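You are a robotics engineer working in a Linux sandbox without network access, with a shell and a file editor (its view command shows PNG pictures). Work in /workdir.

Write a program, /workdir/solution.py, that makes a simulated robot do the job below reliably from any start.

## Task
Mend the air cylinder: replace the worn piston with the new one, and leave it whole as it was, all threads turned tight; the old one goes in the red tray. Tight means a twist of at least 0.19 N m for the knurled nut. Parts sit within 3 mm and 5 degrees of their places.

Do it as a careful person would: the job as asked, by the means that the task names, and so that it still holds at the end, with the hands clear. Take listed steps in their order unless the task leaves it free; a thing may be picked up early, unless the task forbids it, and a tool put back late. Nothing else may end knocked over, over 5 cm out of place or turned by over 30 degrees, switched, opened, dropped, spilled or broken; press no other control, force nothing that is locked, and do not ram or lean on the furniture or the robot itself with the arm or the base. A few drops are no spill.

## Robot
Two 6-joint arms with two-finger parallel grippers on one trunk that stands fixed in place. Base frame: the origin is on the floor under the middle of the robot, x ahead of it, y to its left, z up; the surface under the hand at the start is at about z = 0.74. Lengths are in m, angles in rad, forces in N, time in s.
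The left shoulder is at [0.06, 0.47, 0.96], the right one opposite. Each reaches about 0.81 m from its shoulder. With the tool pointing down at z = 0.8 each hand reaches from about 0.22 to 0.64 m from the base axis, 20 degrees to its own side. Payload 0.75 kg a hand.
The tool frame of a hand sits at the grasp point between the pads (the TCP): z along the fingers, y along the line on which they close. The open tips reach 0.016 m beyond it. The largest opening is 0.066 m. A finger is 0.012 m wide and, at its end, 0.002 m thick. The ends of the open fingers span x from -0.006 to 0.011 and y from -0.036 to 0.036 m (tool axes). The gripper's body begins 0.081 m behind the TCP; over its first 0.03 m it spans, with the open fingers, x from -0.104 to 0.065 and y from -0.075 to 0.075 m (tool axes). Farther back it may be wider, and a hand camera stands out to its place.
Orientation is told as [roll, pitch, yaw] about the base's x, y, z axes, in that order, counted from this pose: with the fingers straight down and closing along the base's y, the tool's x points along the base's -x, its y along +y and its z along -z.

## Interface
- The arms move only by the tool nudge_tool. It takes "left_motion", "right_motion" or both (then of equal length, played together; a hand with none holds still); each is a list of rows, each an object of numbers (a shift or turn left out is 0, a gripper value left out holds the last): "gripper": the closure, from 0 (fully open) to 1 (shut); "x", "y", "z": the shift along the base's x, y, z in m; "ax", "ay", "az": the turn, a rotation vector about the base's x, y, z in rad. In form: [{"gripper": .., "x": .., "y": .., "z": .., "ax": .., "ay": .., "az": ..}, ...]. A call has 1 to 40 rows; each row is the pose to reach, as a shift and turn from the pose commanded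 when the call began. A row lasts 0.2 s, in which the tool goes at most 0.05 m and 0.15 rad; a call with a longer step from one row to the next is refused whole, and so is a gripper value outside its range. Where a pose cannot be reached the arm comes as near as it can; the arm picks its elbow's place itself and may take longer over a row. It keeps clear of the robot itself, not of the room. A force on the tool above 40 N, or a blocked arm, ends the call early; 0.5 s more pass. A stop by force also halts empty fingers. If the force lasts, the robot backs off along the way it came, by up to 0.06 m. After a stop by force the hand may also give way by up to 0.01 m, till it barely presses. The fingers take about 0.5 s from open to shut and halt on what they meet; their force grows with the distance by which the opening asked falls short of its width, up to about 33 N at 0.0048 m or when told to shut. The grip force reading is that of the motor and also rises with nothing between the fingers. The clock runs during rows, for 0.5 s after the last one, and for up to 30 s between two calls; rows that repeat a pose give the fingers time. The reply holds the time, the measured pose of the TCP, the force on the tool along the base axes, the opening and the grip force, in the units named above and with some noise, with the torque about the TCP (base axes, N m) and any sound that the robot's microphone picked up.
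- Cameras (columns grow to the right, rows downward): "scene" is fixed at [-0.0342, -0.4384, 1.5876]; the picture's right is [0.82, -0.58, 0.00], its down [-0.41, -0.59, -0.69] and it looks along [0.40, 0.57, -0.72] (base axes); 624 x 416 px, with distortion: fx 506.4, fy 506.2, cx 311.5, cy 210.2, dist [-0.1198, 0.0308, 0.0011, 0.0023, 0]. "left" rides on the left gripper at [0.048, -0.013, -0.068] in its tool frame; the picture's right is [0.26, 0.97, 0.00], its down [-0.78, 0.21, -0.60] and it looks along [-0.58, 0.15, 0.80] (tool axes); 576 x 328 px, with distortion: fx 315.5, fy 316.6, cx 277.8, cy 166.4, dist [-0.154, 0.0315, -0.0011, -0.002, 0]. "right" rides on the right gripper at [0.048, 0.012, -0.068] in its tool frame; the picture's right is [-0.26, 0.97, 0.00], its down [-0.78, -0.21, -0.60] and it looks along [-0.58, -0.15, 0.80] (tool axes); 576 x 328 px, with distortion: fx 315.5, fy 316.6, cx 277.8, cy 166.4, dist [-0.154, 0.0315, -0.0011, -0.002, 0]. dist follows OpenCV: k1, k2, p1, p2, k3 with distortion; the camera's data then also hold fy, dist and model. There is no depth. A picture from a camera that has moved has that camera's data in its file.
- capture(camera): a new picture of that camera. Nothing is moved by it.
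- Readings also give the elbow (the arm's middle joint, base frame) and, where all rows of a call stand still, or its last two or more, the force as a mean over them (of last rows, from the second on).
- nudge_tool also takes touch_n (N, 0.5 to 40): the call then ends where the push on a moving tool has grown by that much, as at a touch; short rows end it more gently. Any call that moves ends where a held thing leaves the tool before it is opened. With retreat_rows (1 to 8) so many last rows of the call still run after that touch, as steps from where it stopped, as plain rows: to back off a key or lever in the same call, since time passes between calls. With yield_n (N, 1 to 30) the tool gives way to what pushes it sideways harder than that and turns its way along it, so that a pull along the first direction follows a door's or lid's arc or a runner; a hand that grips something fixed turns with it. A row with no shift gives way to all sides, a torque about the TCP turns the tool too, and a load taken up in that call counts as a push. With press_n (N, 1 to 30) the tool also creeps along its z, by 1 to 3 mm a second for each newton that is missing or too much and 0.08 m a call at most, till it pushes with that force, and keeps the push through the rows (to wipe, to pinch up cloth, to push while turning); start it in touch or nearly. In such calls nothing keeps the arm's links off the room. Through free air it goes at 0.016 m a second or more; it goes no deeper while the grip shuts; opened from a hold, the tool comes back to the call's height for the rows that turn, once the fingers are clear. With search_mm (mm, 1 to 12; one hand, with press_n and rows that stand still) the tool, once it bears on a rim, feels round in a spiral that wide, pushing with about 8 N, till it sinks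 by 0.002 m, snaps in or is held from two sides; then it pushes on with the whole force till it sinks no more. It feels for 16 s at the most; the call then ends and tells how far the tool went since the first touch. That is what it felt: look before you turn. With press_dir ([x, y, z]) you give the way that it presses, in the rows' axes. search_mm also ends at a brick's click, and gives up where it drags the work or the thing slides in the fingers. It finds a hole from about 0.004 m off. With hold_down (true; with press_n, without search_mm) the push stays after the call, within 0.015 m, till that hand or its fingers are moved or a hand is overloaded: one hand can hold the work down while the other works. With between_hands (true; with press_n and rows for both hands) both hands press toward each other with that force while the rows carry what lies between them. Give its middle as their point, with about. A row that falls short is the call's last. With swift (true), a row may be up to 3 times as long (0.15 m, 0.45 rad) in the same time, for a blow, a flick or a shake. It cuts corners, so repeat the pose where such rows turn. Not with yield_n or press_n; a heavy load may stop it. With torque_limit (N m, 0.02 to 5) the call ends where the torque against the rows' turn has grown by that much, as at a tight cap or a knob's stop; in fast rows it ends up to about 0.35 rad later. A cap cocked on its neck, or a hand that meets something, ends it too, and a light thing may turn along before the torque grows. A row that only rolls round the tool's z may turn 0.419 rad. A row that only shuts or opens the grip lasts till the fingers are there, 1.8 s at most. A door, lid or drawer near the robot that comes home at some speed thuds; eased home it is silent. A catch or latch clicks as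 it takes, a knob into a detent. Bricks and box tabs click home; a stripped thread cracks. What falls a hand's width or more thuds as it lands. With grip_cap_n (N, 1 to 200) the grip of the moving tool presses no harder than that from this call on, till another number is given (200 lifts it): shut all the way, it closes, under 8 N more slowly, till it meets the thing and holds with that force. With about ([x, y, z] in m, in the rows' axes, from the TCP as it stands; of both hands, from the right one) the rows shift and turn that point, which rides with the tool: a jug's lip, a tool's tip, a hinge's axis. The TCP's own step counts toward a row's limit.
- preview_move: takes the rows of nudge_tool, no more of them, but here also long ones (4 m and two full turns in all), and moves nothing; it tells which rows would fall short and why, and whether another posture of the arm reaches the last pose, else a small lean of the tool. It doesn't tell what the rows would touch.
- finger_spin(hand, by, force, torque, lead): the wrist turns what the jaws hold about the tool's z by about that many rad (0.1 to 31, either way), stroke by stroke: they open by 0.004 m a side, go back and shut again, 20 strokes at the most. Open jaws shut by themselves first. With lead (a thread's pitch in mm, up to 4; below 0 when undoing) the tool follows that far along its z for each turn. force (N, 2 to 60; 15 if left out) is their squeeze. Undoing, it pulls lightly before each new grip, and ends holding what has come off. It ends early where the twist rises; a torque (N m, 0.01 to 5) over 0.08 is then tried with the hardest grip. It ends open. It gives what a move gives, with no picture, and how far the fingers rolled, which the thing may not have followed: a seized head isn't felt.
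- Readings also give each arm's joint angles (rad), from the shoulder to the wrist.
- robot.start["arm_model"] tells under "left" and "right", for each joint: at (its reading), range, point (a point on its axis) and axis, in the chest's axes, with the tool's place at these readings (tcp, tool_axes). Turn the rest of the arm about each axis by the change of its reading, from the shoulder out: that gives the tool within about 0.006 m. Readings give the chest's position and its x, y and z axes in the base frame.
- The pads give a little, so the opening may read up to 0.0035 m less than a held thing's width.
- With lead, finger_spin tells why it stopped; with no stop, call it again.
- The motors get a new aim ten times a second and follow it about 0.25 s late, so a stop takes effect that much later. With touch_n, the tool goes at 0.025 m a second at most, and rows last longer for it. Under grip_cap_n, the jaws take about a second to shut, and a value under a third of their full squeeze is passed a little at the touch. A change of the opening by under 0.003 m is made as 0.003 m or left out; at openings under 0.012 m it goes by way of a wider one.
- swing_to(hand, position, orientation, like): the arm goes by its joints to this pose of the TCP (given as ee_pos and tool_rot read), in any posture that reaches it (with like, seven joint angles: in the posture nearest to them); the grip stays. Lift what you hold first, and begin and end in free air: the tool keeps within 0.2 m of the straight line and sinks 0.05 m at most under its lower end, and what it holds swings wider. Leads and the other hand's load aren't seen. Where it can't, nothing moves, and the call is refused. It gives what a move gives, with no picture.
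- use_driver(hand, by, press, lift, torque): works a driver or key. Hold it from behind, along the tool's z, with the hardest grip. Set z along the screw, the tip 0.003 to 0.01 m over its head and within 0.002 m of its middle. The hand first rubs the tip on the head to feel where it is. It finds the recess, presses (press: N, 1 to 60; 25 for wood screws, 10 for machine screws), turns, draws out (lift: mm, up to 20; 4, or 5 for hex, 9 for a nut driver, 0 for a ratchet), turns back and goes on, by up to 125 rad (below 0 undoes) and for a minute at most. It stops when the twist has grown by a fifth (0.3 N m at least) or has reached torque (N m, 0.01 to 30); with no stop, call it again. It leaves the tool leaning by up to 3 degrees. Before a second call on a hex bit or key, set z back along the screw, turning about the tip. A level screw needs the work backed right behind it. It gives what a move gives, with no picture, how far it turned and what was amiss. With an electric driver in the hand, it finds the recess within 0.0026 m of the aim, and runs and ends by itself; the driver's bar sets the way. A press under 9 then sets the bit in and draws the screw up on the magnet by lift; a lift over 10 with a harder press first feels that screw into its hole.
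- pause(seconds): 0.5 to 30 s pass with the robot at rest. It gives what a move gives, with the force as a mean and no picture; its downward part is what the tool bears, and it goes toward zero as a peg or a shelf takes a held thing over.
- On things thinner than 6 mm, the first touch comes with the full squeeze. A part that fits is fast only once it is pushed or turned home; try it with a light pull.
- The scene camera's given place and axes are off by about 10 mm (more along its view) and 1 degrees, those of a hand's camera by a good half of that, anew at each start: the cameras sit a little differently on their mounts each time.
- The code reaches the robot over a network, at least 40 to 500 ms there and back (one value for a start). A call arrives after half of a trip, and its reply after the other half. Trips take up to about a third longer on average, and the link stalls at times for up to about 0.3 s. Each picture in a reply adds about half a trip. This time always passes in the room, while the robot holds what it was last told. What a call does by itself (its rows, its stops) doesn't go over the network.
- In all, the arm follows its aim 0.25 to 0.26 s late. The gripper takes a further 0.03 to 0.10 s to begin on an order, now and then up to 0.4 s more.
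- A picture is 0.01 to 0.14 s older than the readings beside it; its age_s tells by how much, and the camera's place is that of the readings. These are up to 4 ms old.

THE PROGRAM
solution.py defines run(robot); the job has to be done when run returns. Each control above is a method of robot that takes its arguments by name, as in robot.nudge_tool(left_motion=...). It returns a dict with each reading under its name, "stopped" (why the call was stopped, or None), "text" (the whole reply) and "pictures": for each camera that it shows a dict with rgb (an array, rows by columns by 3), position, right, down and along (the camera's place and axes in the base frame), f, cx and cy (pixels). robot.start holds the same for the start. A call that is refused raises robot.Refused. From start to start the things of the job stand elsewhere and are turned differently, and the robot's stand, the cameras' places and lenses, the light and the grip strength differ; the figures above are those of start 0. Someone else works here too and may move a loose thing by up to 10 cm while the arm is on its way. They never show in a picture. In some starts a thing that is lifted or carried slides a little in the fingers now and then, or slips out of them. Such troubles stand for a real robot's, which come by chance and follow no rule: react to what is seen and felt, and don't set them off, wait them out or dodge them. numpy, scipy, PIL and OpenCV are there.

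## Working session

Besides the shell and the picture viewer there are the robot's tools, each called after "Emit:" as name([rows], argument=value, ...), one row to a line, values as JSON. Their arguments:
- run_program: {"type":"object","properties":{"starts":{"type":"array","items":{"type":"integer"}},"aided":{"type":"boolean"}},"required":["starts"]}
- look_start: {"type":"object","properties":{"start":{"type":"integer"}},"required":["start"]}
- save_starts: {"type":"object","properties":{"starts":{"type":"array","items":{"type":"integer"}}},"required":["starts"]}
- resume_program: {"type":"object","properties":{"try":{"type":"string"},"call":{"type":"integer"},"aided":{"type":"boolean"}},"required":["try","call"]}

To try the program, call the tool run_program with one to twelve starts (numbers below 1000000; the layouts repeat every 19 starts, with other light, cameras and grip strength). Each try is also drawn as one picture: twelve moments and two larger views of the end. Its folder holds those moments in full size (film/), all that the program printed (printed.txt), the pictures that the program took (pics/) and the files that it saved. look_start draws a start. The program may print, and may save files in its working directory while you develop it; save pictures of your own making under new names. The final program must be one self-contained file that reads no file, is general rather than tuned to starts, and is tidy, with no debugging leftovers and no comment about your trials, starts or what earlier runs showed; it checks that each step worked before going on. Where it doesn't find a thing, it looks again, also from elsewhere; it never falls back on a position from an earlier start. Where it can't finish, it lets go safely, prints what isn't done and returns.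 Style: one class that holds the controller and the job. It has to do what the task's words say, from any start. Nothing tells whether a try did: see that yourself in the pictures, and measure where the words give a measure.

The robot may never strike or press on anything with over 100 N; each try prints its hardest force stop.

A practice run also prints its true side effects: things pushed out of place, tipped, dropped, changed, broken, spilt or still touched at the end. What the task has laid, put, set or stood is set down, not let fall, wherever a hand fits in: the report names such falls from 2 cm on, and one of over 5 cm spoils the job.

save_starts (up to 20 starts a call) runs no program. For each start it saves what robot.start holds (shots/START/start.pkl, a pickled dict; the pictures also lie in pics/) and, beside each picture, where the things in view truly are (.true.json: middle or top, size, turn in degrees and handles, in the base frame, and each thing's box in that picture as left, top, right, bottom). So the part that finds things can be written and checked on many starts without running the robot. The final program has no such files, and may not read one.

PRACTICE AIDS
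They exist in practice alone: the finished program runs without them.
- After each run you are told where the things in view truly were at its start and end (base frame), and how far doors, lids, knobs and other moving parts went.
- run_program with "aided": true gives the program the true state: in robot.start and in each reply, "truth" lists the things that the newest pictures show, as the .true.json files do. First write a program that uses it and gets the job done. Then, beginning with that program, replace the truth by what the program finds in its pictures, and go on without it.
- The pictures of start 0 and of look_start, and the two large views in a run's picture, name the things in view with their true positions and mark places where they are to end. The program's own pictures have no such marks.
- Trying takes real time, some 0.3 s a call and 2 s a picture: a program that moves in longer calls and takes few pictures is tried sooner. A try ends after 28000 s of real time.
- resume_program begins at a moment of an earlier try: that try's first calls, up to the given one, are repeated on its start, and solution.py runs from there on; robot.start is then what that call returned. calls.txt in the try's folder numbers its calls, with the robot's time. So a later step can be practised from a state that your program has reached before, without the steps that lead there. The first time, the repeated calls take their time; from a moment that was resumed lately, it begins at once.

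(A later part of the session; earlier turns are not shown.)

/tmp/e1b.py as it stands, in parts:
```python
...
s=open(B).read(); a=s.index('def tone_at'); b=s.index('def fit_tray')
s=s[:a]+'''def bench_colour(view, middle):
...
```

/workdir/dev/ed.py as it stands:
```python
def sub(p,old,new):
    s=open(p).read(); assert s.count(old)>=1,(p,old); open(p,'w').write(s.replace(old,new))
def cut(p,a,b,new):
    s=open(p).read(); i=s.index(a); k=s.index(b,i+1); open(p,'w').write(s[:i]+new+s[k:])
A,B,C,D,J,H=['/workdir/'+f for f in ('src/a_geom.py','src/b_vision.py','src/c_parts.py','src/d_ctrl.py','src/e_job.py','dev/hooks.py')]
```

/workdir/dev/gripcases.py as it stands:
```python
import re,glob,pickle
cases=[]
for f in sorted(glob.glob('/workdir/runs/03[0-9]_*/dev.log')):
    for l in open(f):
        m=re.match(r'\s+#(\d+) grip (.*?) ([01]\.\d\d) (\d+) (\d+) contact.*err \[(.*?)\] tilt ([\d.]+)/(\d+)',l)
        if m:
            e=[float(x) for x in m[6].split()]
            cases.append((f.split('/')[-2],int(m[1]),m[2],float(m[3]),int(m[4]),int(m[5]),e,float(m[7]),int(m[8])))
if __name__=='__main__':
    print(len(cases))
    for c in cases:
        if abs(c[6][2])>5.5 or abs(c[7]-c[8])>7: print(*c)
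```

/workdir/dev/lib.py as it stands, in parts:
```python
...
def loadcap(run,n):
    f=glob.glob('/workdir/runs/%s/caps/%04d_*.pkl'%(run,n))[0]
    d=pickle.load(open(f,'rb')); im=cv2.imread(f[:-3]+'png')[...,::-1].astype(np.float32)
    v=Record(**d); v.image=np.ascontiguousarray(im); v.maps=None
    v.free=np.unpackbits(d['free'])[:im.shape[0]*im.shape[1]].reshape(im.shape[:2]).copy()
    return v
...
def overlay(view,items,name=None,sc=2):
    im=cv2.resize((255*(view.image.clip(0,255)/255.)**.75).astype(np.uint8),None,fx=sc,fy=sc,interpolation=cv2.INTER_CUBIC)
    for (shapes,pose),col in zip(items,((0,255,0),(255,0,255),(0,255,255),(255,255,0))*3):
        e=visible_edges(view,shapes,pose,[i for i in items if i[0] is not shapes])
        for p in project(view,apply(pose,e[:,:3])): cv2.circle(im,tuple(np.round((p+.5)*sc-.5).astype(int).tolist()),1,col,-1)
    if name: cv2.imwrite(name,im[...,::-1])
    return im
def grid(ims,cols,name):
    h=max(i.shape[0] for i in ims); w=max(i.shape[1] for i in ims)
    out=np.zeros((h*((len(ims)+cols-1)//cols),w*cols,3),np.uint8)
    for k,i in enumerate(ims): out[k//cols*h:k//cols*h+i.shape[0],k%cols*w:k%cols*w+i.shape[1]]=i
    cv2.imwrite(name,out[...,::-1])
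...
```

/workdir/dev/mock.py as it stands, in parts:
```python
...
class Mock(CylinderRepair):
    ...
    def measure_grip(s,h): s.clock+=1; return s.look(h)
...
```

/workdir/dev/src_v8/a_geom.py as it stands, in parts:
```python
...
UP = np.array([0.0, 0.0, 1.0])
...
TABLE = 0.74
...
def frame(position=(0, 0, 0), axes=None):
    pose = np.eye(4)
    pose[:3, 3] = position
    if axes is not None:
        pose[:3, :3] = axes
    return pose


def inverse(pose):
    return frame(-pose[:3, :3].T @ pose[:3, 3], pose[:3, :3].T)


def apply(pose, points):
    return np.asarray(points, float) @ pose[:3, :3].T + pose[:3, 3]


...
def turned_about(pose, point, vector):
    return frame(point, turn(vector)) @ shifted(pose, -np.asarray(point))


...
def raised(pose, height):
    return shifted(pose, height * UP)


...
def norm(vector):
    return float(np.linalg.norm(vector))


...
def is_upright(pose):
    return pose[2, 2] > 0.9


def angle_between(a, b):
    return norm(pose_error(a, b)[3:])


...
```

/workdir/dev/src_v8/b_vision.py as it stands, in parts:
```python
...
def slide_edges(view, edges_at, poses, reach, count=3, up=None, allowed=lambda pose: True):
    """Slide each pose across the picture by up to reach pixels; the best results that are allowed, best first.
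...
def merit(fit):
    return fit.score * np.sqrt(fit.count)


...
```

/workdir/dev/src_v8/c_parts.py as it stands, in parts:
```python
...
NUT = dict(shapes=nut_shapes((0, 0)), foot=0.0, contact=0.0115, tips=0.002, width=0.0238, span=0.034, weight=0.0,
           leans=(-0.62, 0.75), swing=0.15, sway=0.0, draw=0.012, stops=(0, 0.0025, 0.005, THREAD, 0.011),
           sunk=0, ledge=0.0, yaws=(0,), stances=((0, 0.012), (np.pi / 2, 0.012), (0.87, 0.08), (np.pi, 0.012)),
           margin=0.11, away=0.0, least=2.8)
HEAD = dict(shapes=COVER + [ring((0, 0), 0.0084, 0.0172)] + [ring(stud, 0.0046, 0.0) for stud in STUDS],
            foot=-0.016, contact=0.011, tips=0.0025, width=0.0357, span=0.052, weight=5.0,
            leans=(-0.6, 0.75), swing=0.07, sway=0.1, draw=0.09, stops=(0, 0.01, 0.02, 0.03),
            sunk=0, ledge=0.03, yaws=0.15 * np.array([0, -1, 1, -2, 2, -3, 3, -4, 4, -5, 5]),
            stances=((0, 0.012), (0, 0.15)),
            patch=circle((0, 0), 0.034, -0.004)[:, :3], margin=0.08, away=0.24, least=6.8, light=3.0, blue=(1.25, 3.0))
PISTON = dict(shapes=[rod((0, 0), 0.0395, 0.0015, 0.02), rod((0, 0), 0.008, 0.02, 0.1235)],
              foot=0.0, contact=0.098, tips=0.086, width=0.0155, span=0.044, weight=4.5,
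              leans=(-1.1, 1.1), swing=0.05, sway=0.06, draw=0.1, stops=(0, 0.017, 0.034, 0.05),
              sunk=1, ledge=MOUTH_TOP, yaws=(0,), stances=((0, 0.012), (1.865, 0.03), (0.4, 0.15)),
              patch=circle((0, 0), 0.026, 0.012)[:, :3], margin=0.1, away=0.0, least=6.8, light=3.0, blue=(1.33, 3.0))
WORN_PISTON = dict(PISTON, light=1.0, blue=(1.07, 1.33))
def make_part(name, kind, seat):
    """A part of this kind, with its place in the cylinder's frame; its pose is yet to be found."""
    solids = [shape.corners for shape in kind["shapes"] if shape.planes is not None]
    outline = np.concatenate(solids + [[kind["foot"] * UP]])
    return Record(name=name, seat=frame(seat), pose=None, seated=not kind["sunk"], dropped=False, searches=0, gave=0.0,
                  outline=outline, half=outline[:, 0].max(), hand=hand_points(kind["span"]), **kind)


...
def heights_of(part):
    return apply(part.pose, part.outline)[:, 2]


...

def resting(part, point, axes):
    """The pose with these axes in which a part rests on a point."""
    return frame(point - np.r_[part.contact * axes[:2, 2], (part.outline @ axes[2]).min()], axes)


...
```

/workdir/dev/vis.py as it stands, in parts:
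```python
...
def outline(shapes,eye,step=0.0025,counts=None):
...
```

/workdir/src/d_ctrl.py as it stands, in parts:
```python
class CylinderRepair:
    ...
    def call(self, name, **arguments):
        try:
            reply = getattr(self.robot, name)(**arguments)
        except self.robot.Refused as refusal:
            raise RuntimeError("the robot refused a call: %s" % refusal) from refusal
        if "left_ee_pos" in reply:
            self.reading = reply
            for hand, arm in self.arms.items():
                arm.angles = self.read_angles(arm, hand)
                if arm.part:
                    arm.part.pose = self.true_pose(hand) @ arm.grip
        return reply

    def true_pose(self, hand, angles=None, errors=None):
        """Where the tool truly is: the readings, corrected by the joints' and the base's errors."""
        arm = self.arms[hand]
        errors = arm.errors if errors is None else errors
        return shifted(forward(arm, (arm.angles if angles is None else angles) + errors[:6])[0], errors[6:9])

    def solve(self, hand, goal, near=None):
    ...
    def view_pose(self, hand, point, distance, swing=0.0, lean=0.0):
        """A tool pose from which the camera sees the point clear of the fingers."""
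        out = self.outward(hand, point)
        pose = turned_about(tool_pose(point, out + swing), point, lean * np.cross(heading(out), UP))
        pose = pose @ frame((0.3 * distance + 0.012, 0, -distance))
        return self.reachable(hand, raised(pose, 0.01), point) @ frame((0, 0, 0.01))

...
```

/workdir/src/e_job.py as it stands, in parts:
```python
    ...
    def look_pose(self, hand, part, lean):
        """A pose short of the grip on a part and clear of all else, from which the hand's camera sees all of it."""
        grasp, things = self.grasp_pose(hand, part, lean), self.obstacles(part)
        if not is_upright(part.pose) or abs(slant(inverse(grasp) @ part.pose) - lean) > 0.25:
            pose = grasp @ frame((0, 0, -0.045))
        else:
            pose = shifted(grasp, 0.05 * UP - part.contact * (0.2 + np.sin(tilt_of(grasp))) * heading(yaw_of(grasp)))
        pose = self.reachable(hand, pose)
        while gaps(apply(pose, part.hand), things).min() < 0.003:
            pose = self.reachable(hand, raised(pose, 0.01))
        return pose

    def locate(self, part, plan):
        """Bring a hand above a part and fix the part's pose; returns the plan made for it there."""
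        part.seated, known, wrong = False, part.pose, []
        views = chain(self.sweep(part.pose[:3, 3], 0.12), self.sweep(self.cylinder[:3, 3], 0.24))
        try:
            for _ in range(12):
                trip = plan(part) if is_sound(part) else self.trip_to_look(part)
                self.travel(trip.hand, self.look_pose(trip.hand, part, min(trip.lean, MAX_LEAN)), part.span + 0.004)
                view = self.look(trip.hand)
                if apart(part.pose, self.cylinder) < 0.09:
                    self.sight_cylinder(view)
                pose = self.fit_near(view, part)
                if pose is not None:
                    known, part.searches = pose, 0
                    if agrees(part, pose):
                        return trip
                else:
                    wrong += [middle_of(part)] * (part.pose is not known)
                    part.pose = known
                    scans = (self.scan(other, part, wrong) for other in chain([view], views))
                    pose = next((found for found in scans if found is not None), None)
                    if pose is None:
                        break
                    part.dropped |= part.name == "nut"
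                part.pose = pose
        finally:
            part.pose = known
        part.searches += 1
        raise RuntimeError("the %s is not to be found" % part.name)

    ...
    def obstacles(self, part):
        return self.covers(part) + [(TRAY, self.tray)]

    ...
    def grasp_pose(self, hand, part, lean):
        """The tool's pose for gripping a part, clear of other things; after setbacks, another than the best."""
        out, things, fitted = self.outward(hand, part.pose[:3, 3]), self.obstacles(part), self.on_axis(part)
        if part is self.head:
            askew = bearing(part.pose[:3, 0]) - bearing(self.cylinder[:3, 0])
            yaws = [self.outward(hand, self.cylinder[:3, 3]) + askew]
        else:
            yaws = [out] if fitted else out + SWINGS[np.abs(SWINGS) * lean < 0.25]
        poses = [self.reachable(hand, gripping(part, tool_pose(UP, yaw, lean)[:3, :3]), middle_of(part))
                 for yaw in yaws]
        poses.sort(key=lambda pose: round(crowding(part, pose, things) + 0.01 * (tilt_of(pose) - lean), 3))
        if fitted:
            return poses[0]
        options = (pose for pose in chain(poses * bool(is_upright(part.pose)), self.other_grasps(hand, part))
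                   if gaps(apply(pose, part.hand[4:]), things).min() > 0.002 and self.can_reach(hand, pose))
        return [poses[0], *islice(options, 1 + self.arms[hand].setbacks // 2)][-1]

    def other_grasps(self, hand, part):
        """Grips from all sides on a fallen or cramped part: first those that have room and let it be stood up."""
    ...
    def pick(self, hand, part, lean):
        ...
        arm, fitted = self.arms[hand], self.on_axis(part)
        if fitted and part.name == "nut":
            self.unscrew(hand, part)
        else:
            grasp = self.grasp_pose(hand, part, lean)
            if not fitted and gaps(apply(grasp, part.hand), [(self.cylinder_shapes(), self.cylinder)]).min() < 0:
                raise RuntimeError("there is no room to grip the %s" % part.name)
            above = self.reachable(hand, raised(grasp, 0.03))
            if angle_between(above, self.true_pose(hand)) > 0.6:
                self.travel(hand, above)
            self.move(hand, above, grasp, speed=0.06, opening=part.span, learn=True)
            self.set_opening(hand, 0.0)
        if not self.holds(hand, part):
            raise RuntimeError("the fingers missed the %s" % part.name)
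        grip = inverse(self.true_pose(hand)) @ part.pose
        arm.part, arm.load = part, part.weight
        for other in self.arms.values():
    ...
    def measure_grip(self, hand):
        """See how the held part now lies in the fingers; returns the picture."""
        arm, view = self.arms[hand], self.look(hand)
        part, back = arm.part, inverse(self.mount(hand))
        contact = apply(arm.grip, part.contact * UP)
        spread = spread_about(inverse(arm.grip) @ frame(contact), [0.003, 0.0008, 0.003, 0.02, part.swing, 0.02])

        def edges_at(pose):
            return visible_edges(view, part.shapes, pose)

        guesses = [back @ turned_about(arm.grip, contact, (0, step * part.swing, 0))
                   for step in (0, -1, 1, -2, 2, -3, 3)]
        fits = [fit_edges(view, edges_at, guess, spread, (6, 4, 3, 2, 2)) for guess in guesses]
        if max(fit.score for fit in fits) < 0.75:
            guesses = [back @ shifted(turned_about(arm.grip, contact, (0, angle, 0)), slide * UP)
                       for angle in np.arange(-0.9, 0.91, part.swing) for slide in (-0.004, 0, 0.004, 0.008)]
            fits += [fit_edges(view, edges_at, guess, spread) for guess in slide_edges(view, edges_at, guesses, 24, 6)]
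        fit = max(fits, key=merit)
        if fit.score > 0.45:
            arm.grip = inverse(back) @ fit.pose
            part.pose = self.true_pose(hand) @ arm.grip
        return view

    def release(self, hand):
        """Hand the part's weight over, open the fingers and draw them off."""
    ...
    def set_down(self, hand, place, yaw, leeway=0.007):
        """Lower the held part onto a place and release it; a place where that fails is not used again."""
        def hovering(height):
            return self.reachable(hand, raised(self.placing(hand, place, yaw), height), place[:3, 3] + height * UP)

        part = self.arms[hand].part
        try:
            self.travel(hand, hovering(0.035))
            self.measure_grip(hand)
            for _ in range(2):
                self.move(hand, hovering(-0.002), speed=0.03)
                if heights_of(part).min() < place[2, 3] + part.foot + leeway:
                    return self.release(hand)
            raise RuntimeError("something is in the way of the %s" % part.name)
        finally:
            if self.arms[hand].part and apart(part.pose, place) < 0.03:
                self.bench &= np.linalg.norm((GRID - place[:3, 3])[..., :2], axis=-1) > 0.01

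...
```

```bash
cd /workdir; cat > dev/gt.py <<'E'
exec(open('/workdir/dev/lib.py').read())
sys.path.insert(0,'/workdir/dev')
from gripcases import cases
_fe=fit_edges; EF=[]
def fit_edges(*a,**k):
    f=_fe(*a,**k); EF.append(f); return f
KIND={'nut':NUT,'head':HEAD,'worn piston':WORN_PISTON,'new piston':PISTON}
class Fake(CylinderRepair):
    def __init__(s,v,name):
        s.v=v; h=v.camera; s.arms={h:Record(part=make_part(name,KIND[name],(0,0,0)),grip=v.grips[h])}
    def look(s,h): return s.v
    def mount(s,h): return inverse(s.v.tool)@s.v.pose
    def true_pose(s,h): return s.v.tool
def one(c):
    v=loadcap(c[0],c[1]); s=Fake(v,c[2]); EF.clear(); a=s.arms[v.camera]; g0=a.grip
    t=time.time(); s.measure_grip(v.camera); t=time.time()-t
    pose=v.tool@a.grip; tn={'nut':'knurled nut','head':'cylinder head'}.get(c[2],c[2])
    cen=apply(pose,(0,0,{'nut':.0085,'head':.001}.get(c[2],.0625)))
    tr=min([x for x in v.truth if x['name']==tn and 'centre' in x],key=lambda x:norm(x['centre']-cen))
    f=min(EF,key=lambda f:norm(f.pose-inverse(v.pose)@pose))
    return Record(v=v,s=s,g0=g0,grip=a.grip,part=a.part,dz=1e3*(cen-tr['centre'])[2],tilt=np.degrees(np.arccos(np.clip(pose[2,2],-1,1))),ttilt=tr['tilt'],t=t,fit=f,fits=list(EF),pose=pose)
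def find(run,n): return [c for c in cases if c[0]==run and c[1]==n][0]
E
cat > /tmp/a.py <<'E'
exec(open('/workdir/dev/gt.py').read())
ims=[]
for run,n in (('035_start138',318),('035_start148',288),('033_start107',353),('035_start145',185)):
    r=one(find(run,n)); print(run,n,'%.1f %.1f/%d'%(r.dz,r.tilt,r.ttilt),[(round(f.score,2),f.count) for f in r.fits])
    ims.append(overlay(r.v,[(r.part.shapes,inverse(r.v.pose)@r.pose)],sc=1))
grid(ims,2,'/tmp/o.png')
E
python3 /tmp/a.py
```

```text
035_start138 318 12.2 39.6/0 [(0.58, 69), (0.67, 79), (0.58, 69), (0.45, 51), (0.45, 52), (0.49, 54), (0.41, 47), (0.58, 69), (0.69, 81), (0.7, 84), (0.58, 69), (0.58, 69), (0.67, 79)]
035_start148 288 34.7 1.3/2 [(0.44, 40), (0.54, 49), (0.39, 33), (0.34, 34), (0.45, 33), (0.3, 32), (0.41, 29), (0.59, 55), (0.5, 45), (0.47, 41), (0.5, 45), (0.44, 42), (0.53, 49)]
033_start107 353 18.1 2.0/1 [(0.28, 37), (0.33, 42), (0.32, 43), (0.34, 43), (0.35, 47), (0.3, 38), (0.31, 39), (0.38, 42), (0.53, 70), (0.54, 70), (0.38, 42), (0.49, 65), (0.32, 36)]
035_start145 185 -5.1 1.7/180 [(0.63, 37), (0.48, 28), (0.6, 36), (0.47, 27), (0.32, 20), (0.49, 25), (0.31, 22), (0.51, 26), (0.54, 29), (0.59, 35), (0.5, 30), (0.62, 37), (0.56, 28)]
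```

View /tmp/o.png

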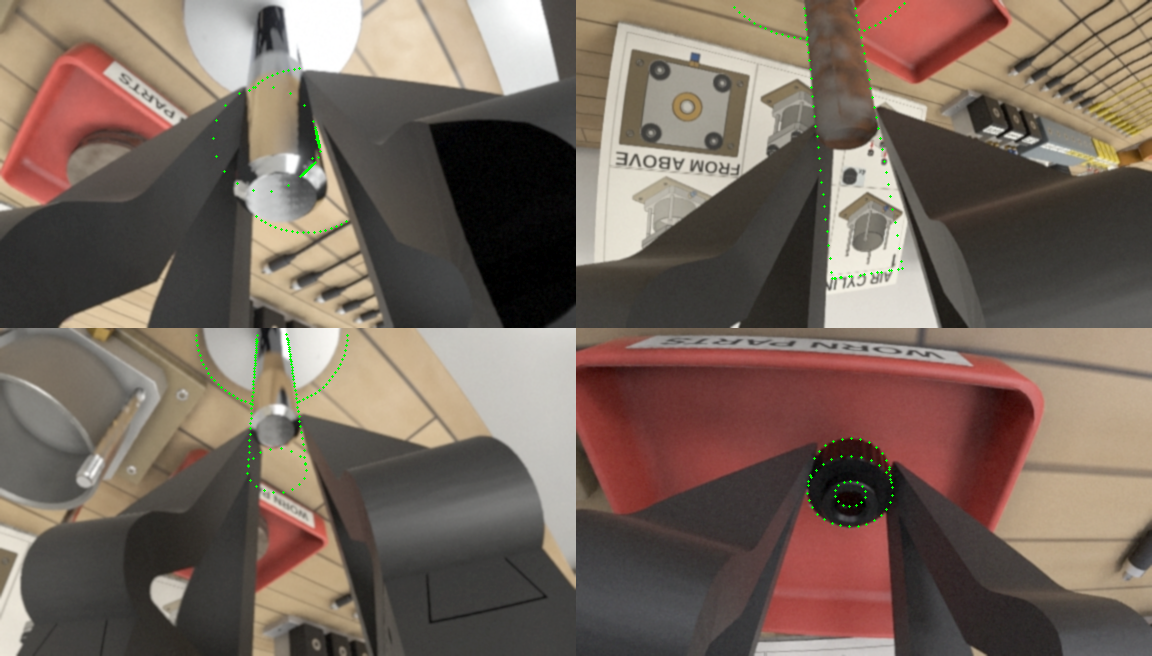

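```bash
cd /workdir; cp -r src dev/src_v9; cat > /tmp/e.py <<'E'
exec(open('/workdir/dev/ed.py').read())
cut(J,"        guesses = [back @ turned_about(arm.grip, contact, (0, step * part.swing, 0))","        if fit.score > 0.45:",'''        def pivoted(steps, grips):
            return [back @ turned_about(grip, contact, (0, step * part.swing, 0)) for grip in grips for step in steps]

        fits = [fit_edges(view, edges_at, guess, spread, (6, 4, 3, 2, 2))
                for guess in pivoted((0, -1, 1, -2, 2, -3, 3), [arm.grip])]
        if max(fit.score for fit in fits) < 0.75:
            swung = pivoted(np.arange(-0.9, 0.91, part.swing) / part.swing,
                            [raised(arm.grip, slide) for slide in (-0.004, 0, 0.004, 0.008)])
            slid = pivoted(range(-2, 3), [arm.grip @ frame(-slide * UP) for slide in
                                          np.arange(0.008, part.outline[:, 2].max() - part.tips, 0.003)])
            fits += [fit_edges(view, edges_at, guess, spread)
                     for guesses in (swung, slid) for guess in slide_edges(view, edges_at, guesses, 24, 6)]
        fit = max(fits, key=lambda fit: merit(fit) * (1 - 0.012 * angle_between(fit.pose, back @ arm.grip) / part.swing))
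''')
E
python3 /tmp/e.py
cat > /tmp/a.py <<'E'
exec(open('/workdir/dev/gt.py').read())
for run,n in (('035_start138',318),('035_start148',288),('035_start148',292),('035_start148',296),('035_start148',300),('035_start148',308),('033_start107',353),('033_start107',357),('035_start116',579)):
    r=one(find(run,n)); print(run,n,'%.1f %.1f/%d t=%.1f'%(r.dz,r.tilt,r.ttilt,r.t),(round(r.fit.score,2),r.fit.count),[(round(f.score,2),f.count) for f in r.fits[-6:]])
E
python3 /tmp/a.py
```

```text
035_start138 318 -4.4 1.1/0 t=1.5 (0.69, 81) [(0.46, 55), (0.42, 49), (0.41, 48), (0.44, 51), (0.45, 51), (0.47, 54)]
035_start148 288 0.6 3.1/2 t=1.3 (0.8, 41) [(0.76, 37), (0.73, 36), (0.76, 37), (0.71, 35), (0.76, 39), (0.8, 41)]
035_start148 292 0.9 2.3/1 t=1.4 (0.81, 38) [(0.7, 33), (0.72, 34), (0.72, 34), (0.81, 38), (0.67, 34), (0.72, 34)]
035_start148 296 1.1 4.2/1 t=1.4 (0.81, 38) [(0.81, 38), (0.79, 37), (0.77, 36), (0.69, 31), (0.79, 37), (0.74, 34)]
035_start148 300 0.7 1.1/4 t=1.2 (0.78, 35) [(0.76, 34), (0.78, 35), (0.71, 29), (0.71, 29), (0.64, 30), (0.59, 27)]
035_start148 308 2.5 3.0/1 t=1.1 (0.85, 40) [(0.83, 39), (0.77, 36), (0.85, 40), (0.74, 35), (0.77, 36), (0.79, 41)]
033_start107 353 -2.9 0.6/1 t=1.2 (0.92, 109) [(0.92, 108), (0.92, 109), (0.92, 108), (0.9, 107), (0.89, 105), (0.85, 103)]
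033_start107 357 -2.7 0.7/1 t=1.1 (0.83, 96) [(0.83, 95), (0.83, 96), (0.7, 87), (0.7, 87), (0.69, 84), (0.82, 97)]
035_start116 579 2.0 90.6/90 t=0.6 (0.82, 49) [(0.62, 36), (0.6, 32), (0.54, 30), (0.6, 33), (0.64, 38), (0.59, 33)]
```

```bash
cd /workdir; cat > /tmp/reg.py <<'E'
exec(open('/workdir/dev/gt.py').read())
n=0; d=[]
for c in cases:
    if c[5]>7:
        r=one(c); n+=1; d.append((abs(r.dz),abs(r.tilt-r.ttilt),abs(c[6][2]),abs(c[7]-c[8])))
        if abs(r.dz)>5.5 or abs(r.tilt-r.ttilt)>7: print(c[:3],'%.1f %.1f/%d'%(r.dz,r.tilt,r.ttilt),round(r.fit.score,2),r.fit.count,flush=True)
print(n,np.median(d,0),np.percentile(d,95,axis=0))
E
(OMP_NUM_THREADS=1 nohup python3 /tmp/reg.py > /tmp/reg.txt 2>&1 &) ; awk '/#3(08|1[0-9]|[2-9][0-9]) |#4[0-5][0-9] |^!! REC/' runs/035_start148/dev.log | sed 's/ \+/ /g' | cut -c1-210 | head -50
```

```text
!! RECOVER something is in the way of the worn piston | persist attempt lay_in_tray set_down set_down
 #308 grip worn piston 0.55 54 13 contact [ 4.6 0.7 -7.1] axis [-0.523 0.023] at [ 41.9 212.9 -23.7] err [-0.7 2.2 38.6] tilt 5.5/1 F [6.4, 8.3, -5.5]
 #310 set_down worn piston [-43.8 262.5 -98. ] clear 36.4
!! #311 t=767.8 nudge_tool | stopped in row 6 (right hand): the arm was blocked; the commanded pose is now the measured one
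 #316 r release z=65.4 tip 0.12 pos 456.7 121.7 903.3 | tilt 0.67 q7 0.06 | lag 3 12 2 -3 11 -2 | F 4.8 4.5 2.9 Mz 0.02 | open 0.0153 33.2
 #327 near worn piston [(0.39, 61), (0.0, 0), (0.32, 75), (0.0, 0), (0.0, 0), (0.4, 69), (0.33, 42), (0.3, 49), (0.83, 161), (0.37, 78)] [ 43.9 211.6 -81.1] err [-1.5 1.7 -2.7] tilt 25.6/27
 #330 near worn piston [(0.0, 0), (0.0, 0), (0.0, 0), (0.0, 0), (0.0, 0), (0.28, 19), (0.0, 0), (0.0, 0), (0.77, 53), (0.84, 59)] None NONE err [-1.5 1.7 -2.7] tilt 25.6/27
 #330 scan left worn piston [(0.23, 43), (0.35, 68), (0.43, 95), (0.24, 41), (0.41, 50), (0.0, 0), (0.32, 75), (0.34, 81), (0.2, 27)] None 
 #333 scan left worn piston [(0.4, 93), (0.45, 102), (0.24, 48), (0.5, 57), (0.44, 88), (0.85, 202), (0.45, 100), (0.47, 77), (0.83, 198)] [ 45.1 210.5 -79.3] err [ 0.6 0.4 -1.4] tilt 26.6/27
 #336 near worn piston [(0.0, 0), (0.0, 0), (0.0, 0), (0.0, 0), (0.0, 0), (0.0, 0), (0.0, 0), (0.0, 0), (0.0, 0), (0.0, 0)] None NONE err [ 0.6 0.4 -1.4] tilt 26.6/27
 #336 scan left worn piston [(0.21, 30), (0.32, 60), (0.4, 47), (0.37, 21), (0.54, 32), (0.33, 77), (0.0, 0), (0.39, 27), (0.37, 34)] None 
 #338 scan scene worn piston [(0.56, 134), (0.68, 153), (0.56, 135), (0.72, 179), (0.57, 121)] [114.1 275.2 -50.7] err [ 5.2 24.2 -49.4] tilt 109.3/27
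 #341 near worn piston [(0.0, 0), (0.0, 0), (0.26, 60), (0.0, 0), (0.0, 0), (0.0, 0), (0.0, 0), (0.17, 27), (0.0, 0), (0.0, 0)] None NONE err [ 5.2 24.2 -49.4] tilt 109.3/26
 #341 scan left worn piston [(0.32, 50), (0.32, 30), (0.37, 69), (0.35, 67), (0.31, 33), (0.4, 58), (0.27, 37), (0.36, 51), (0.5, 93)] None 
 #341 scan right worn piston [(0.42, 102), (0.42, 56), (0.0, 0), (0.58, 90), (0.45, 96), (0.59, 135), (0.45, 108), (0.54, 130), (0.58, 128)] None 
 #345 scan left worn piston [(0.0, 0), (0.34, 82), (0.42, 100), (0.38, 82), (0.45, 98), (0.41, 62), (0.47, 109), (0.4, 82), (0.34, 44)] None 
 #348 scan left worn piston [(0.26, 33), (0.33, 49), (0.45, 107), (0.42, 76), (0.49, 106), (0.63, 83), (0.55, 66), (0.43, 58), (0.48, 65)] None 
 #351 scan left worn piston [(0.34, 81), (0.42, 97), (0.4, 96), (0.39, 85), (0.49, 88), (0.42, 100), (0.45, 107), (0.41, 99), (0.45, 108)] None 
 #354 scan left worn piston [(0.39, 93), (0.44, 86), (0.6, 144), (0.45, 108), (0.53, 95), (0.5, 121), (0.43, 99), (0.38, 90), (0.54, 130)] None 
 #357 scan left worn piston [(0.46, 91), (0.37, 73), (0.39, 82), (0.38, 86), (0.58, 99), (0.49, 94), (0.54, 78), (0.43, 99), (0.47, 94)] None 
 #360 scan left worn piston [(0.47, 72), (0.38, 58), (0.0, 0), (0.29, 67), (0.48, 87), (0.43, 69), (0.32, 75), (0.39, 94), (0.42, 49)] None 
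 #365 scan right worn piston [(0.4, 95), (0.53, 89), (0.53, 70), (0.51, 124), (0.72, 177)] [132.6 288. -51.7] err [ 95.9 37.7 -49.8] tilt 108.7/23
 #372 near worn piston [(0.0, 0), (0.0, 0), (0.0, 0), (0.0, 0), (0.0, 0), (0.0, 0), (0.0, 0), (0.0, 0), (0.0, 0), (0.0, 0)] None NONE err [ 94.9 42.7 -49.8] tilt 108.7/25
 #372 scan left worn piston [(0.11, 10), (0.0, 0), (0.0, 0), (0.22, 17), (0.43, 38), (0.23, 15), (0.21, 11), (0.19, 9), (0.27, 11)] None 
 #374 scan scene worn piston [(0.43, 104), (0.0, 0), (0.66, 139), (0.44, 103), (0.73, 162)] [190.8 358.8 -48.4] err [139. 105.9 -48. ] tilt 110.2/24
 #379 near worn piston [(0.0, 0), (0.0, 0), (0.0, 0), (0.0, 0), (0.0, 0), (0.0, 0), (0.0, 0), (0.0, 0), (0.0, 0), (0.0, 0)] None NONE err [139. 101.9 -48. ] tilt 110.2/22
 #379 scan left worn piston [(0.0, 0), (0.0, 0), (0.0, 0), (0.0, 0), (0.0, 0), (0.5, 11), (0.0, 0), (0.0, 0), (0.71, 20)] None 
 #379 scan right worn piston [(0.45, 106), (0.52, 89), (0.52, 119), (0.5, 121), (0.67, 161)] [176.1 354.8 -56.5] err [119.4 94.1 -51. ] tilt 105.2/22
 #383 near worn piston [(0.0, 0), (0.0, 0), (0.0, 0), (0.0, 0), (0.0, 0), (0.0, 0), (0.0, 0), (0.0, 0), (0.0, 0), (0.0, 0)] None NONE err [119.4 94.1 -51. ] tilt 105.2/22
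 #383 scan left worn piston [(0.0, 0), (0.0, 0), (0.0, 0), (0.0, 0), (0.0, 0), (0.86, 19), (0.0, 0), (0.0, 0), (0.0, 0)] None 
 #391 scan right worn piston [(0.21, 22), (0.59, 66), (0.37, 77), (0.28, 66), (0.0, 0), (0.42, 42), (0.27, 39), (0.34, 49), (0.45, 76)] None 
 #398 scan left worn piston [(0.37, 85), (0.43, 67), (0.35, 82), (0.44, 83), (0.41, 84), (0.45, 96), (0.48, 96), (0.4, 88), (0.38, 85)] None 
 #401 scan left worn piston [(0.3, 63), (0.57, 42), (0.41, 98), (0.32, 48), (0.57, 58), (0.54, 84), (0.41, 92), (0.37, 80), (0.56, 100)] None 
 #408 scan right worn piston [(0.48, 85), (0.64, 98), (0.5, 104), (0.54, 119), (0.52, 85), (0.52, 90), (0.58, 98), (0.51, 122), (0.71, 170)] [ 52.3 210.8 -85.3] err [-20. -11.5 -3.7] tilt 17.6/22
 #415 near worn piston [(0.0, 0), (0.0, 0), (0.0, 0), (0.0, 0), (0.0, 0), (0.26, 31), (0.0, 0), (0.0, 0), (0.25, 23), (0.27, 25)] None NONE err [-20. -11.5 -3.7] tilt 17.6/22
 #415 scan left worn piston [(0.29, 51), (0.4, 69), (0.52, 93), (0.32, 60), (0.26, 44), (0.36, 48), (0.33, 77), (0.16, 11), (0.28, 30)] None 
 #422 scan right worn piston [(0.17, 38), (0.0, 0), (0.36, 66), (0.44, 86), (0.0, 0), (0.0, 0), (0.39, 49), (0.47, 64), (0.0, 0)] None 
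 #425 scan right worn piston [(0.33, 40), (0.35, 35), (0.38, 15), (0.0, 0), (0.0, 0), (0.0, 0), (0.0, 0), (0.0, 0), (0.0, 0)] None 
!! RECOVER the worn piston is not to be found | persist attempt locate locate
 #430 tray [ 87.9 170.9 -98. ] 78 []
 #436 near worn piston [(0.0, 0), (0.0, 0), (0.0, 0), (0.0, 0), (0.0, 0), (0.31, 18), (0.0, 0), (0.0, 0), (0.84, 70), (0.88, 74)] [ 53. 208.7 -79.3] err [-0.6 0.5 0.5] tilt 22.4/22
 #436 located worn piston left lean 0.18 home
 #438 tray [ 87.9 170.9 -98. ] 78 [(array([ 0.084, 0.172, -0.083]), -101.0)]
 #442 l rise 0.030 pos 0.4 -0.7 27.4 | tilt 0.18 q7 0.04 | lag 0 -9 0 -2 4 -1 | F -0.1 -1.8 -5.4 Mz -0.02 | open 0.0154 32.9
 #443 grip worn piston 0.33 15 13 contact [ 4.4 0. 12.7] axis [-0.486 0.195] at [ 47.6 208.4 -52. ] err [-4.9 -4.5 1.8] tilt 22.3/16 F [-0.1, -1.8, -5.4]
 #445 set_down worn piston [-23.8 252.5 -98. ] clear 17.9
!! #448 t=1482.2 nudge_tool | stopped in row 5 (left hand): the arm was blocked; the commanded pose is now the measured one
!! RECOVER the worn piston slipped out of the fingers | persist attempt put_aside set_down set_down travel cross move follow follow send
 #455 near worn piston [(0.1, 14), (0.21, 36), (0.0, 0), (0.0, 0), (0.0, 0), (0.26, 42), (0.0, 0), (0.18, 21), (0.32, 41)] None NONE err [ 32.4 -30.8 0.5] tilt 0.0/0
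 #455 scan left worn piston [(0.3, 38), (0.0, 0), (0.0, 0), (0.19, 43), (0.21, 47), (0.42, 59), (0.0, 0), (0.0, 0), (0.0, 0), (0.0, 0), (0.27, 43), (0.21, 41), (0.23, 28), (0.33, 44), (0.0, 0), (0.0, 0), (0.0, 
```

```bash
cd /workdir; cat > /tmp/e.py <<'E'
exec(open('/workdir/dev/ed.py').read())
sub(C,'''def resting(part, point, axes):''','''def is_toppled(part):
    """Whether a piston or the head lies, or leans on something."""
    return part.name != "nut" and part.pose[2, 2] < 0.985


def resting(part, point, axes):''')
sub(J,'''        """A pose short of the grip on a part and clear of all else, from which the hand's camera sees all of it."""
        grasp, things = self.grasp_pose(hand, part, lean), self.obstacles(part)
        if not is_upright(part.pose) or''','''        """A pose clear of all else from which the hand's camera sees all of a part: as a rule, short of the grip."""
        grasp, things = self.grasp_pose(hand, part, lean), self.obstacles(part)
        if part.dropped and is_toppled(part):
            pose = self.view_pose(hand, apply(part.pose, part.outline.mean(0)), 0.17)
        elif not is_upright(part.pose) or''')
sub(J,'''        options = (pose for pose in chain(poses * bool(is_upright(part.pose)), self.other_grasps(hand, part))''',
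'''        usual = poses if is_upright(part.pose) and not is_toppled(part) else []
        options = (pose for pose in chain(usual, self.other_grasps(hand, part))''')
sub(J,'''            if angle_between(above, self.true_pose(hand)) > 0.6:''','''            if angle_between(above, self.true_pose(hand)) > 0.6 or is_toppled(part):''')
sub(J,'''        arm = self.arms[hand]
        with suppress(RuntimeError):
            drop = heights_of(arm.part).min() - TABLE
            for _ in range(int(drop / 0.008) + 2):''','''        part = self.arms[hand].part
        with suppress(RuntimeError):
            for _ in range(int((heights_of(part).min() - TABLE) / 0.008) + 2):''')
sub(J,'''        if arm.part:
            self.release(hand)

''','''        if self.arms[hand].part:
            self.release(hand)
        part.dropped = True

''')
sub(J,'''                    part.dropped |= part.name == "nut"
                part.pose = pose
''','''                    part.dropped |= part.name == "nut"
                part.pose = pose
                part.dropped |= is_toppled(part)
''')
E
python3 /tmp/e.py; awk '/#5(4[0-9]|[5-9][0-9]) |#6[01][0-9] |^!! REC/' runs/035_start145/dev.log | sed 's/ \+/ /g' | cut -c1-190 | head -40
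```

```text
!! RECOVER the nut slipped out of the fingers | persist attempt pick move follow follow send
!! RECOVER the nut slipped out of the fingers | persist attempt put_aside set_down set_down travel cross rise rise move follow follow send
!! RECOVER the new piston slipped out of the fingers | persist attempt put_aside set_down set_down travel cross rise rise move follow follow send
!! RECOVER the new piston slipped out of the fingers | persist attempt put_aside set_down set_down travel cross rise rise move follow follow send
 #545 near nut [(0.94, 61), (0.41, 32), (0.41, 26), (0.4, 32), (0.43, 31), (0.35, 24), (0.62, 35), (0.44, 25), (0.35, 26), (0.38, 29), (0.0, 0), (0.0, 0), (0.0, 0)] [ 52.2 319.3 -98.6] err [
 #545 located nut left lean 0.58 home
 #548 l rise 0.030 pos 1.0 0.4 28.6 | tilt 0.57 q7 -0.06 | lag 0 -7 2 18 8 22 | F -0.2 -1.2 -2.1 Mz -0.02 | open 0.0234 33.1
 #549 grip nut 0.71 50 13 contact [ 0.6 -0.1 8. ] axis [-0.549 -0.008] at [ 54.1 318.9 -69.5] err [-2.9 -0.1 -1. ] tilt 0.4/0 F [-0.2, -1.2, -2.1]
 #553 grip nut 0.77 54 7 contact [ 0.5 -0. 8.2] axis [-0.55 -0.007] at [ 36.2 106. 32.1] err [-0.7 1. -0.4] tilt 0.4/1 F [0.7, -0.8, 0.3]
 #553 sight left True 0.79 96 -0.9 0.8 -0.1 -4.9 3.8 0.7
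 #555 grip nut 0.73 51 13 contact [ 0.5 -0. 8.3] axis [-0.549 -0.006] at [37.9 38.3 19.8] err [0.9 0.3 1.3] tilt 0.2/1 F [2.2, -2.3, -0.7]
 #555 sight left True 0.78 80 0.5 0.0 0.9 1.9 4.1 3.3
 #557 l rim 4 part [0. 0.2 7.8] pos 0.0 0.2 1.3 | tilt 0.58 q7 -0.04 | lag 1 5 -3 -3 1 -5 | F 3.1 -3.4 0.6 Mz 0.01 | open 0.0234 33.1
!! #562 t=1298.6 nudge_tool | stopped in row 3 (left hand): the torque grew by the amount asked; the commanded pose is now the measured one
 #563 l stroke 2.9 h=7.5 pos -4.1 3.8 31.9 | tilt 0.58 q7 -2.82 | lag 2 2 -4 -8 4 2 | F 3.3 -2.7 3.9 Mz 0.02 | open 0.0242 33.0
!! #568 t=1307.6 nudge_tool | stopped in row 3 (left hand): the torque grew by the amount asked; the commanded pose is now the measured one
 #569 l stroke 2.9 h=7.5 pos -3.9 3.6 32.3 | tilt 0.58 q7 -2.82 | lag 0 1 -1 0 0 2 | F -0.5 1.0 0.8 Mz -0.03 | open 0.0242 33.1
!! #573 t=1314.9 nudge_tool | stopped in row 3 (left hand): the torque grew by the amount asked; the commanded pose is now the measured one
 #574 l stroke 2.9 h=7.5 pos -3.7 4.1 30.7 | tilt 0.58 q7 -2.84 | lag 0 0 -1 0 1 2 | F 2.3 -2.6 0.6 Mz 0.0 | open 0.0243 33.2
!! #578 t=1322.4 nudge_tool | stopped in row 3 (left hand): the torque grew by the amount asked; the commanded pose is now the measured one
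 #579 l stroke 2.9 h=7.4 pos -3.7 4.5 30.3 | tilt 0.57 q7 -2.83 | lag 0 0 1 0 -1 2 | F 1.7 -2.8 1.4 Mz -0.03 | open 0.0243 32.8
!! #583 t=1329.8 nudge_tool | stopped in row 3 (left hand): the torque grew by the amount asked; the commanded pose is now the measured one
 #584 l stroke 2.9 h=7.4 pos -3.5 4.7 27.8 | tilt 0.57 q7 -2.81 | lag 0 -1 2 -1 -1 0 | F 1.9 -2.7 0.6 Mz 0.03 | open 0.0245 33.0
!! #588 t=1337.5 nudge_tool | stopped in row 3 (left hand): the torque grew by the amount asked; the commanded pose is now the measured one
 #589 l stroke 2.9 h=7.4 pos -3.9 4.8 30.1 | tilt 0.58 q7 -2.81 | lag 1 0 0 -3 -1 -1 | F 2.2 -2.4 0.0 Mz 0.02 | open 0.0243 33.2
!! #593 t=1345.1 nudge_tool | stopped in row 3 (left hand): the torque grew by the amount asked; the commanded pose is now the measured one
 #594 l stroke 2.9 h=7.4 pos -3.2 4.2 27.4 | tilt 0.58 q7 -2.79 | lag 0 0 0 1 0 1 | F 2.9 -2.2 2.1 Mz -0.06 | open 0.0246 33.5
!! #598 t=1352.8 nudge_tool | stopped in row 3 (left hand): the torque grew by the amount asked; the commanded pose is now the measured one
 #599 l stroke 2.9 h=7.4 pos -4.0 4.1 32.0 | tilt 0.57 q7 -2.79 | lag 0 1 -1 -1 -1 1 | F 3.3 -2.3 0.9 Mz -0.05 | open 0.0242 32.8
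 #607 sight right False 0.97 31 -0.1 -0.0 -0.0 -0.3 0.1 0.3
 #607 near nut [(0.34, 21), (0.98, 61), (0.98, 61), (0.98, 61), (0.97, 60)] [38.1 38.4 7. ] err [ 0.1 0.4 -0.5] tilt 0.1/0
 #607 located nut right lean 0.07 home
 #611 r stroke -2.9 h=7.5 pos -0.3 -0.8 27.8 | tilt 0.07 q7 -2.90 | lag 2 10 -16 -4 10 -3 | F 2.2 2.5 0.7 Mz -0.03 | open 0.0237 33.3
 #612 r rise 0.015 pos -0.2 0.3 16.6 | tilt 0.07 q7 -2.90 | lag -1 -3 16 1 -13 1 | F 1.9 0.9 -0.8 Mz 0.01 | open 0.0237 33.0
 #614 grip nut 0.73 45 13 contact [0.3 0. 5.7] axis [-0.013 -0.013] at [ 38. 105.1 33. ] err [0.3 0.4 0.1] tilt 16.7/16 F [-1.6, -0.6, -0.9]
 #619 grip nut 0.81 50 7 contact [0.2 0. 5.9] axis [-0.009 -0.009] at [ 37.3 105.9 27.4] err [-0.3 0.3 -0.4] tilt 15.6/17 F [-1.9, -1.8, -1.3]
 #619 sight right False 0.71 20 -0.3 0.2 -0.5 -0.6 -0.7 0.7
!! RECOVER the nut slipped out of the fingers | persist attempt pick rise rise move follow follow send
```

```bash
cd /workdir; grep -h " stroke " runs/03[3-5]_*/dev.log | sed 's/.*tilt \([0-9.]*\) .*/\1/' | awk '{printf "%.2f\n", int($1*20)/20}' | sort | uniq -c; cat /tmp/reg.txt; grep -n "out of the" runs/035_start116/dev.log runs/034_start114/dev.log | sed 's/ \+/ /g' | cut -c1-200
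```

```text
   2097 0.00
    149 0.05
     40 0.10
     59 0.15
      8 0.55
('030_start18', 559, 'nut') -0.9 169.2/180 0.54 39
runs/035_start116/dev.log:209:!! RECOVER the nut slipped out of the fingers | persist attempt run_on travel cross rise rise move follow follow send
runs/035_start116/dev.log:220:!! RECOVER a pose is out of the right arm's reach | persist attempt locate locate travel cross rise rise move follow follow solve
runs/035_start116/dev.log:221:!! RECOVER a pose is out of the right arm's reach | persist attempt locate locate travel cross rise rise move follow follow solve
runs/035_start116/dev.log:222:!! RECOVER a pose is out of the right arm's reach | persist attempt locate locate travel cross rise rise move follow follow solve
runs/035_start116/dev.log:225:!! RECOVER a pose is out of the right arm's reach | persist attempt pick move follow follow solve
runs/035_start116/dev.log:226:!! RECOVER a pose is out of the right arm's reach | persist attempt locate locate travel cross move follow follow solve
runs/034_start114/dev.log:210:!! RECOVER the nut slipped out of the fingers | persist attempt run_on travel cross rise rise move follow follow send
runs/034_start114/dev.log:223:!! RECOVER a pose is out of the right arm's reach | persist attempt locate locate travel cross rise rise move follow follow solve
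```

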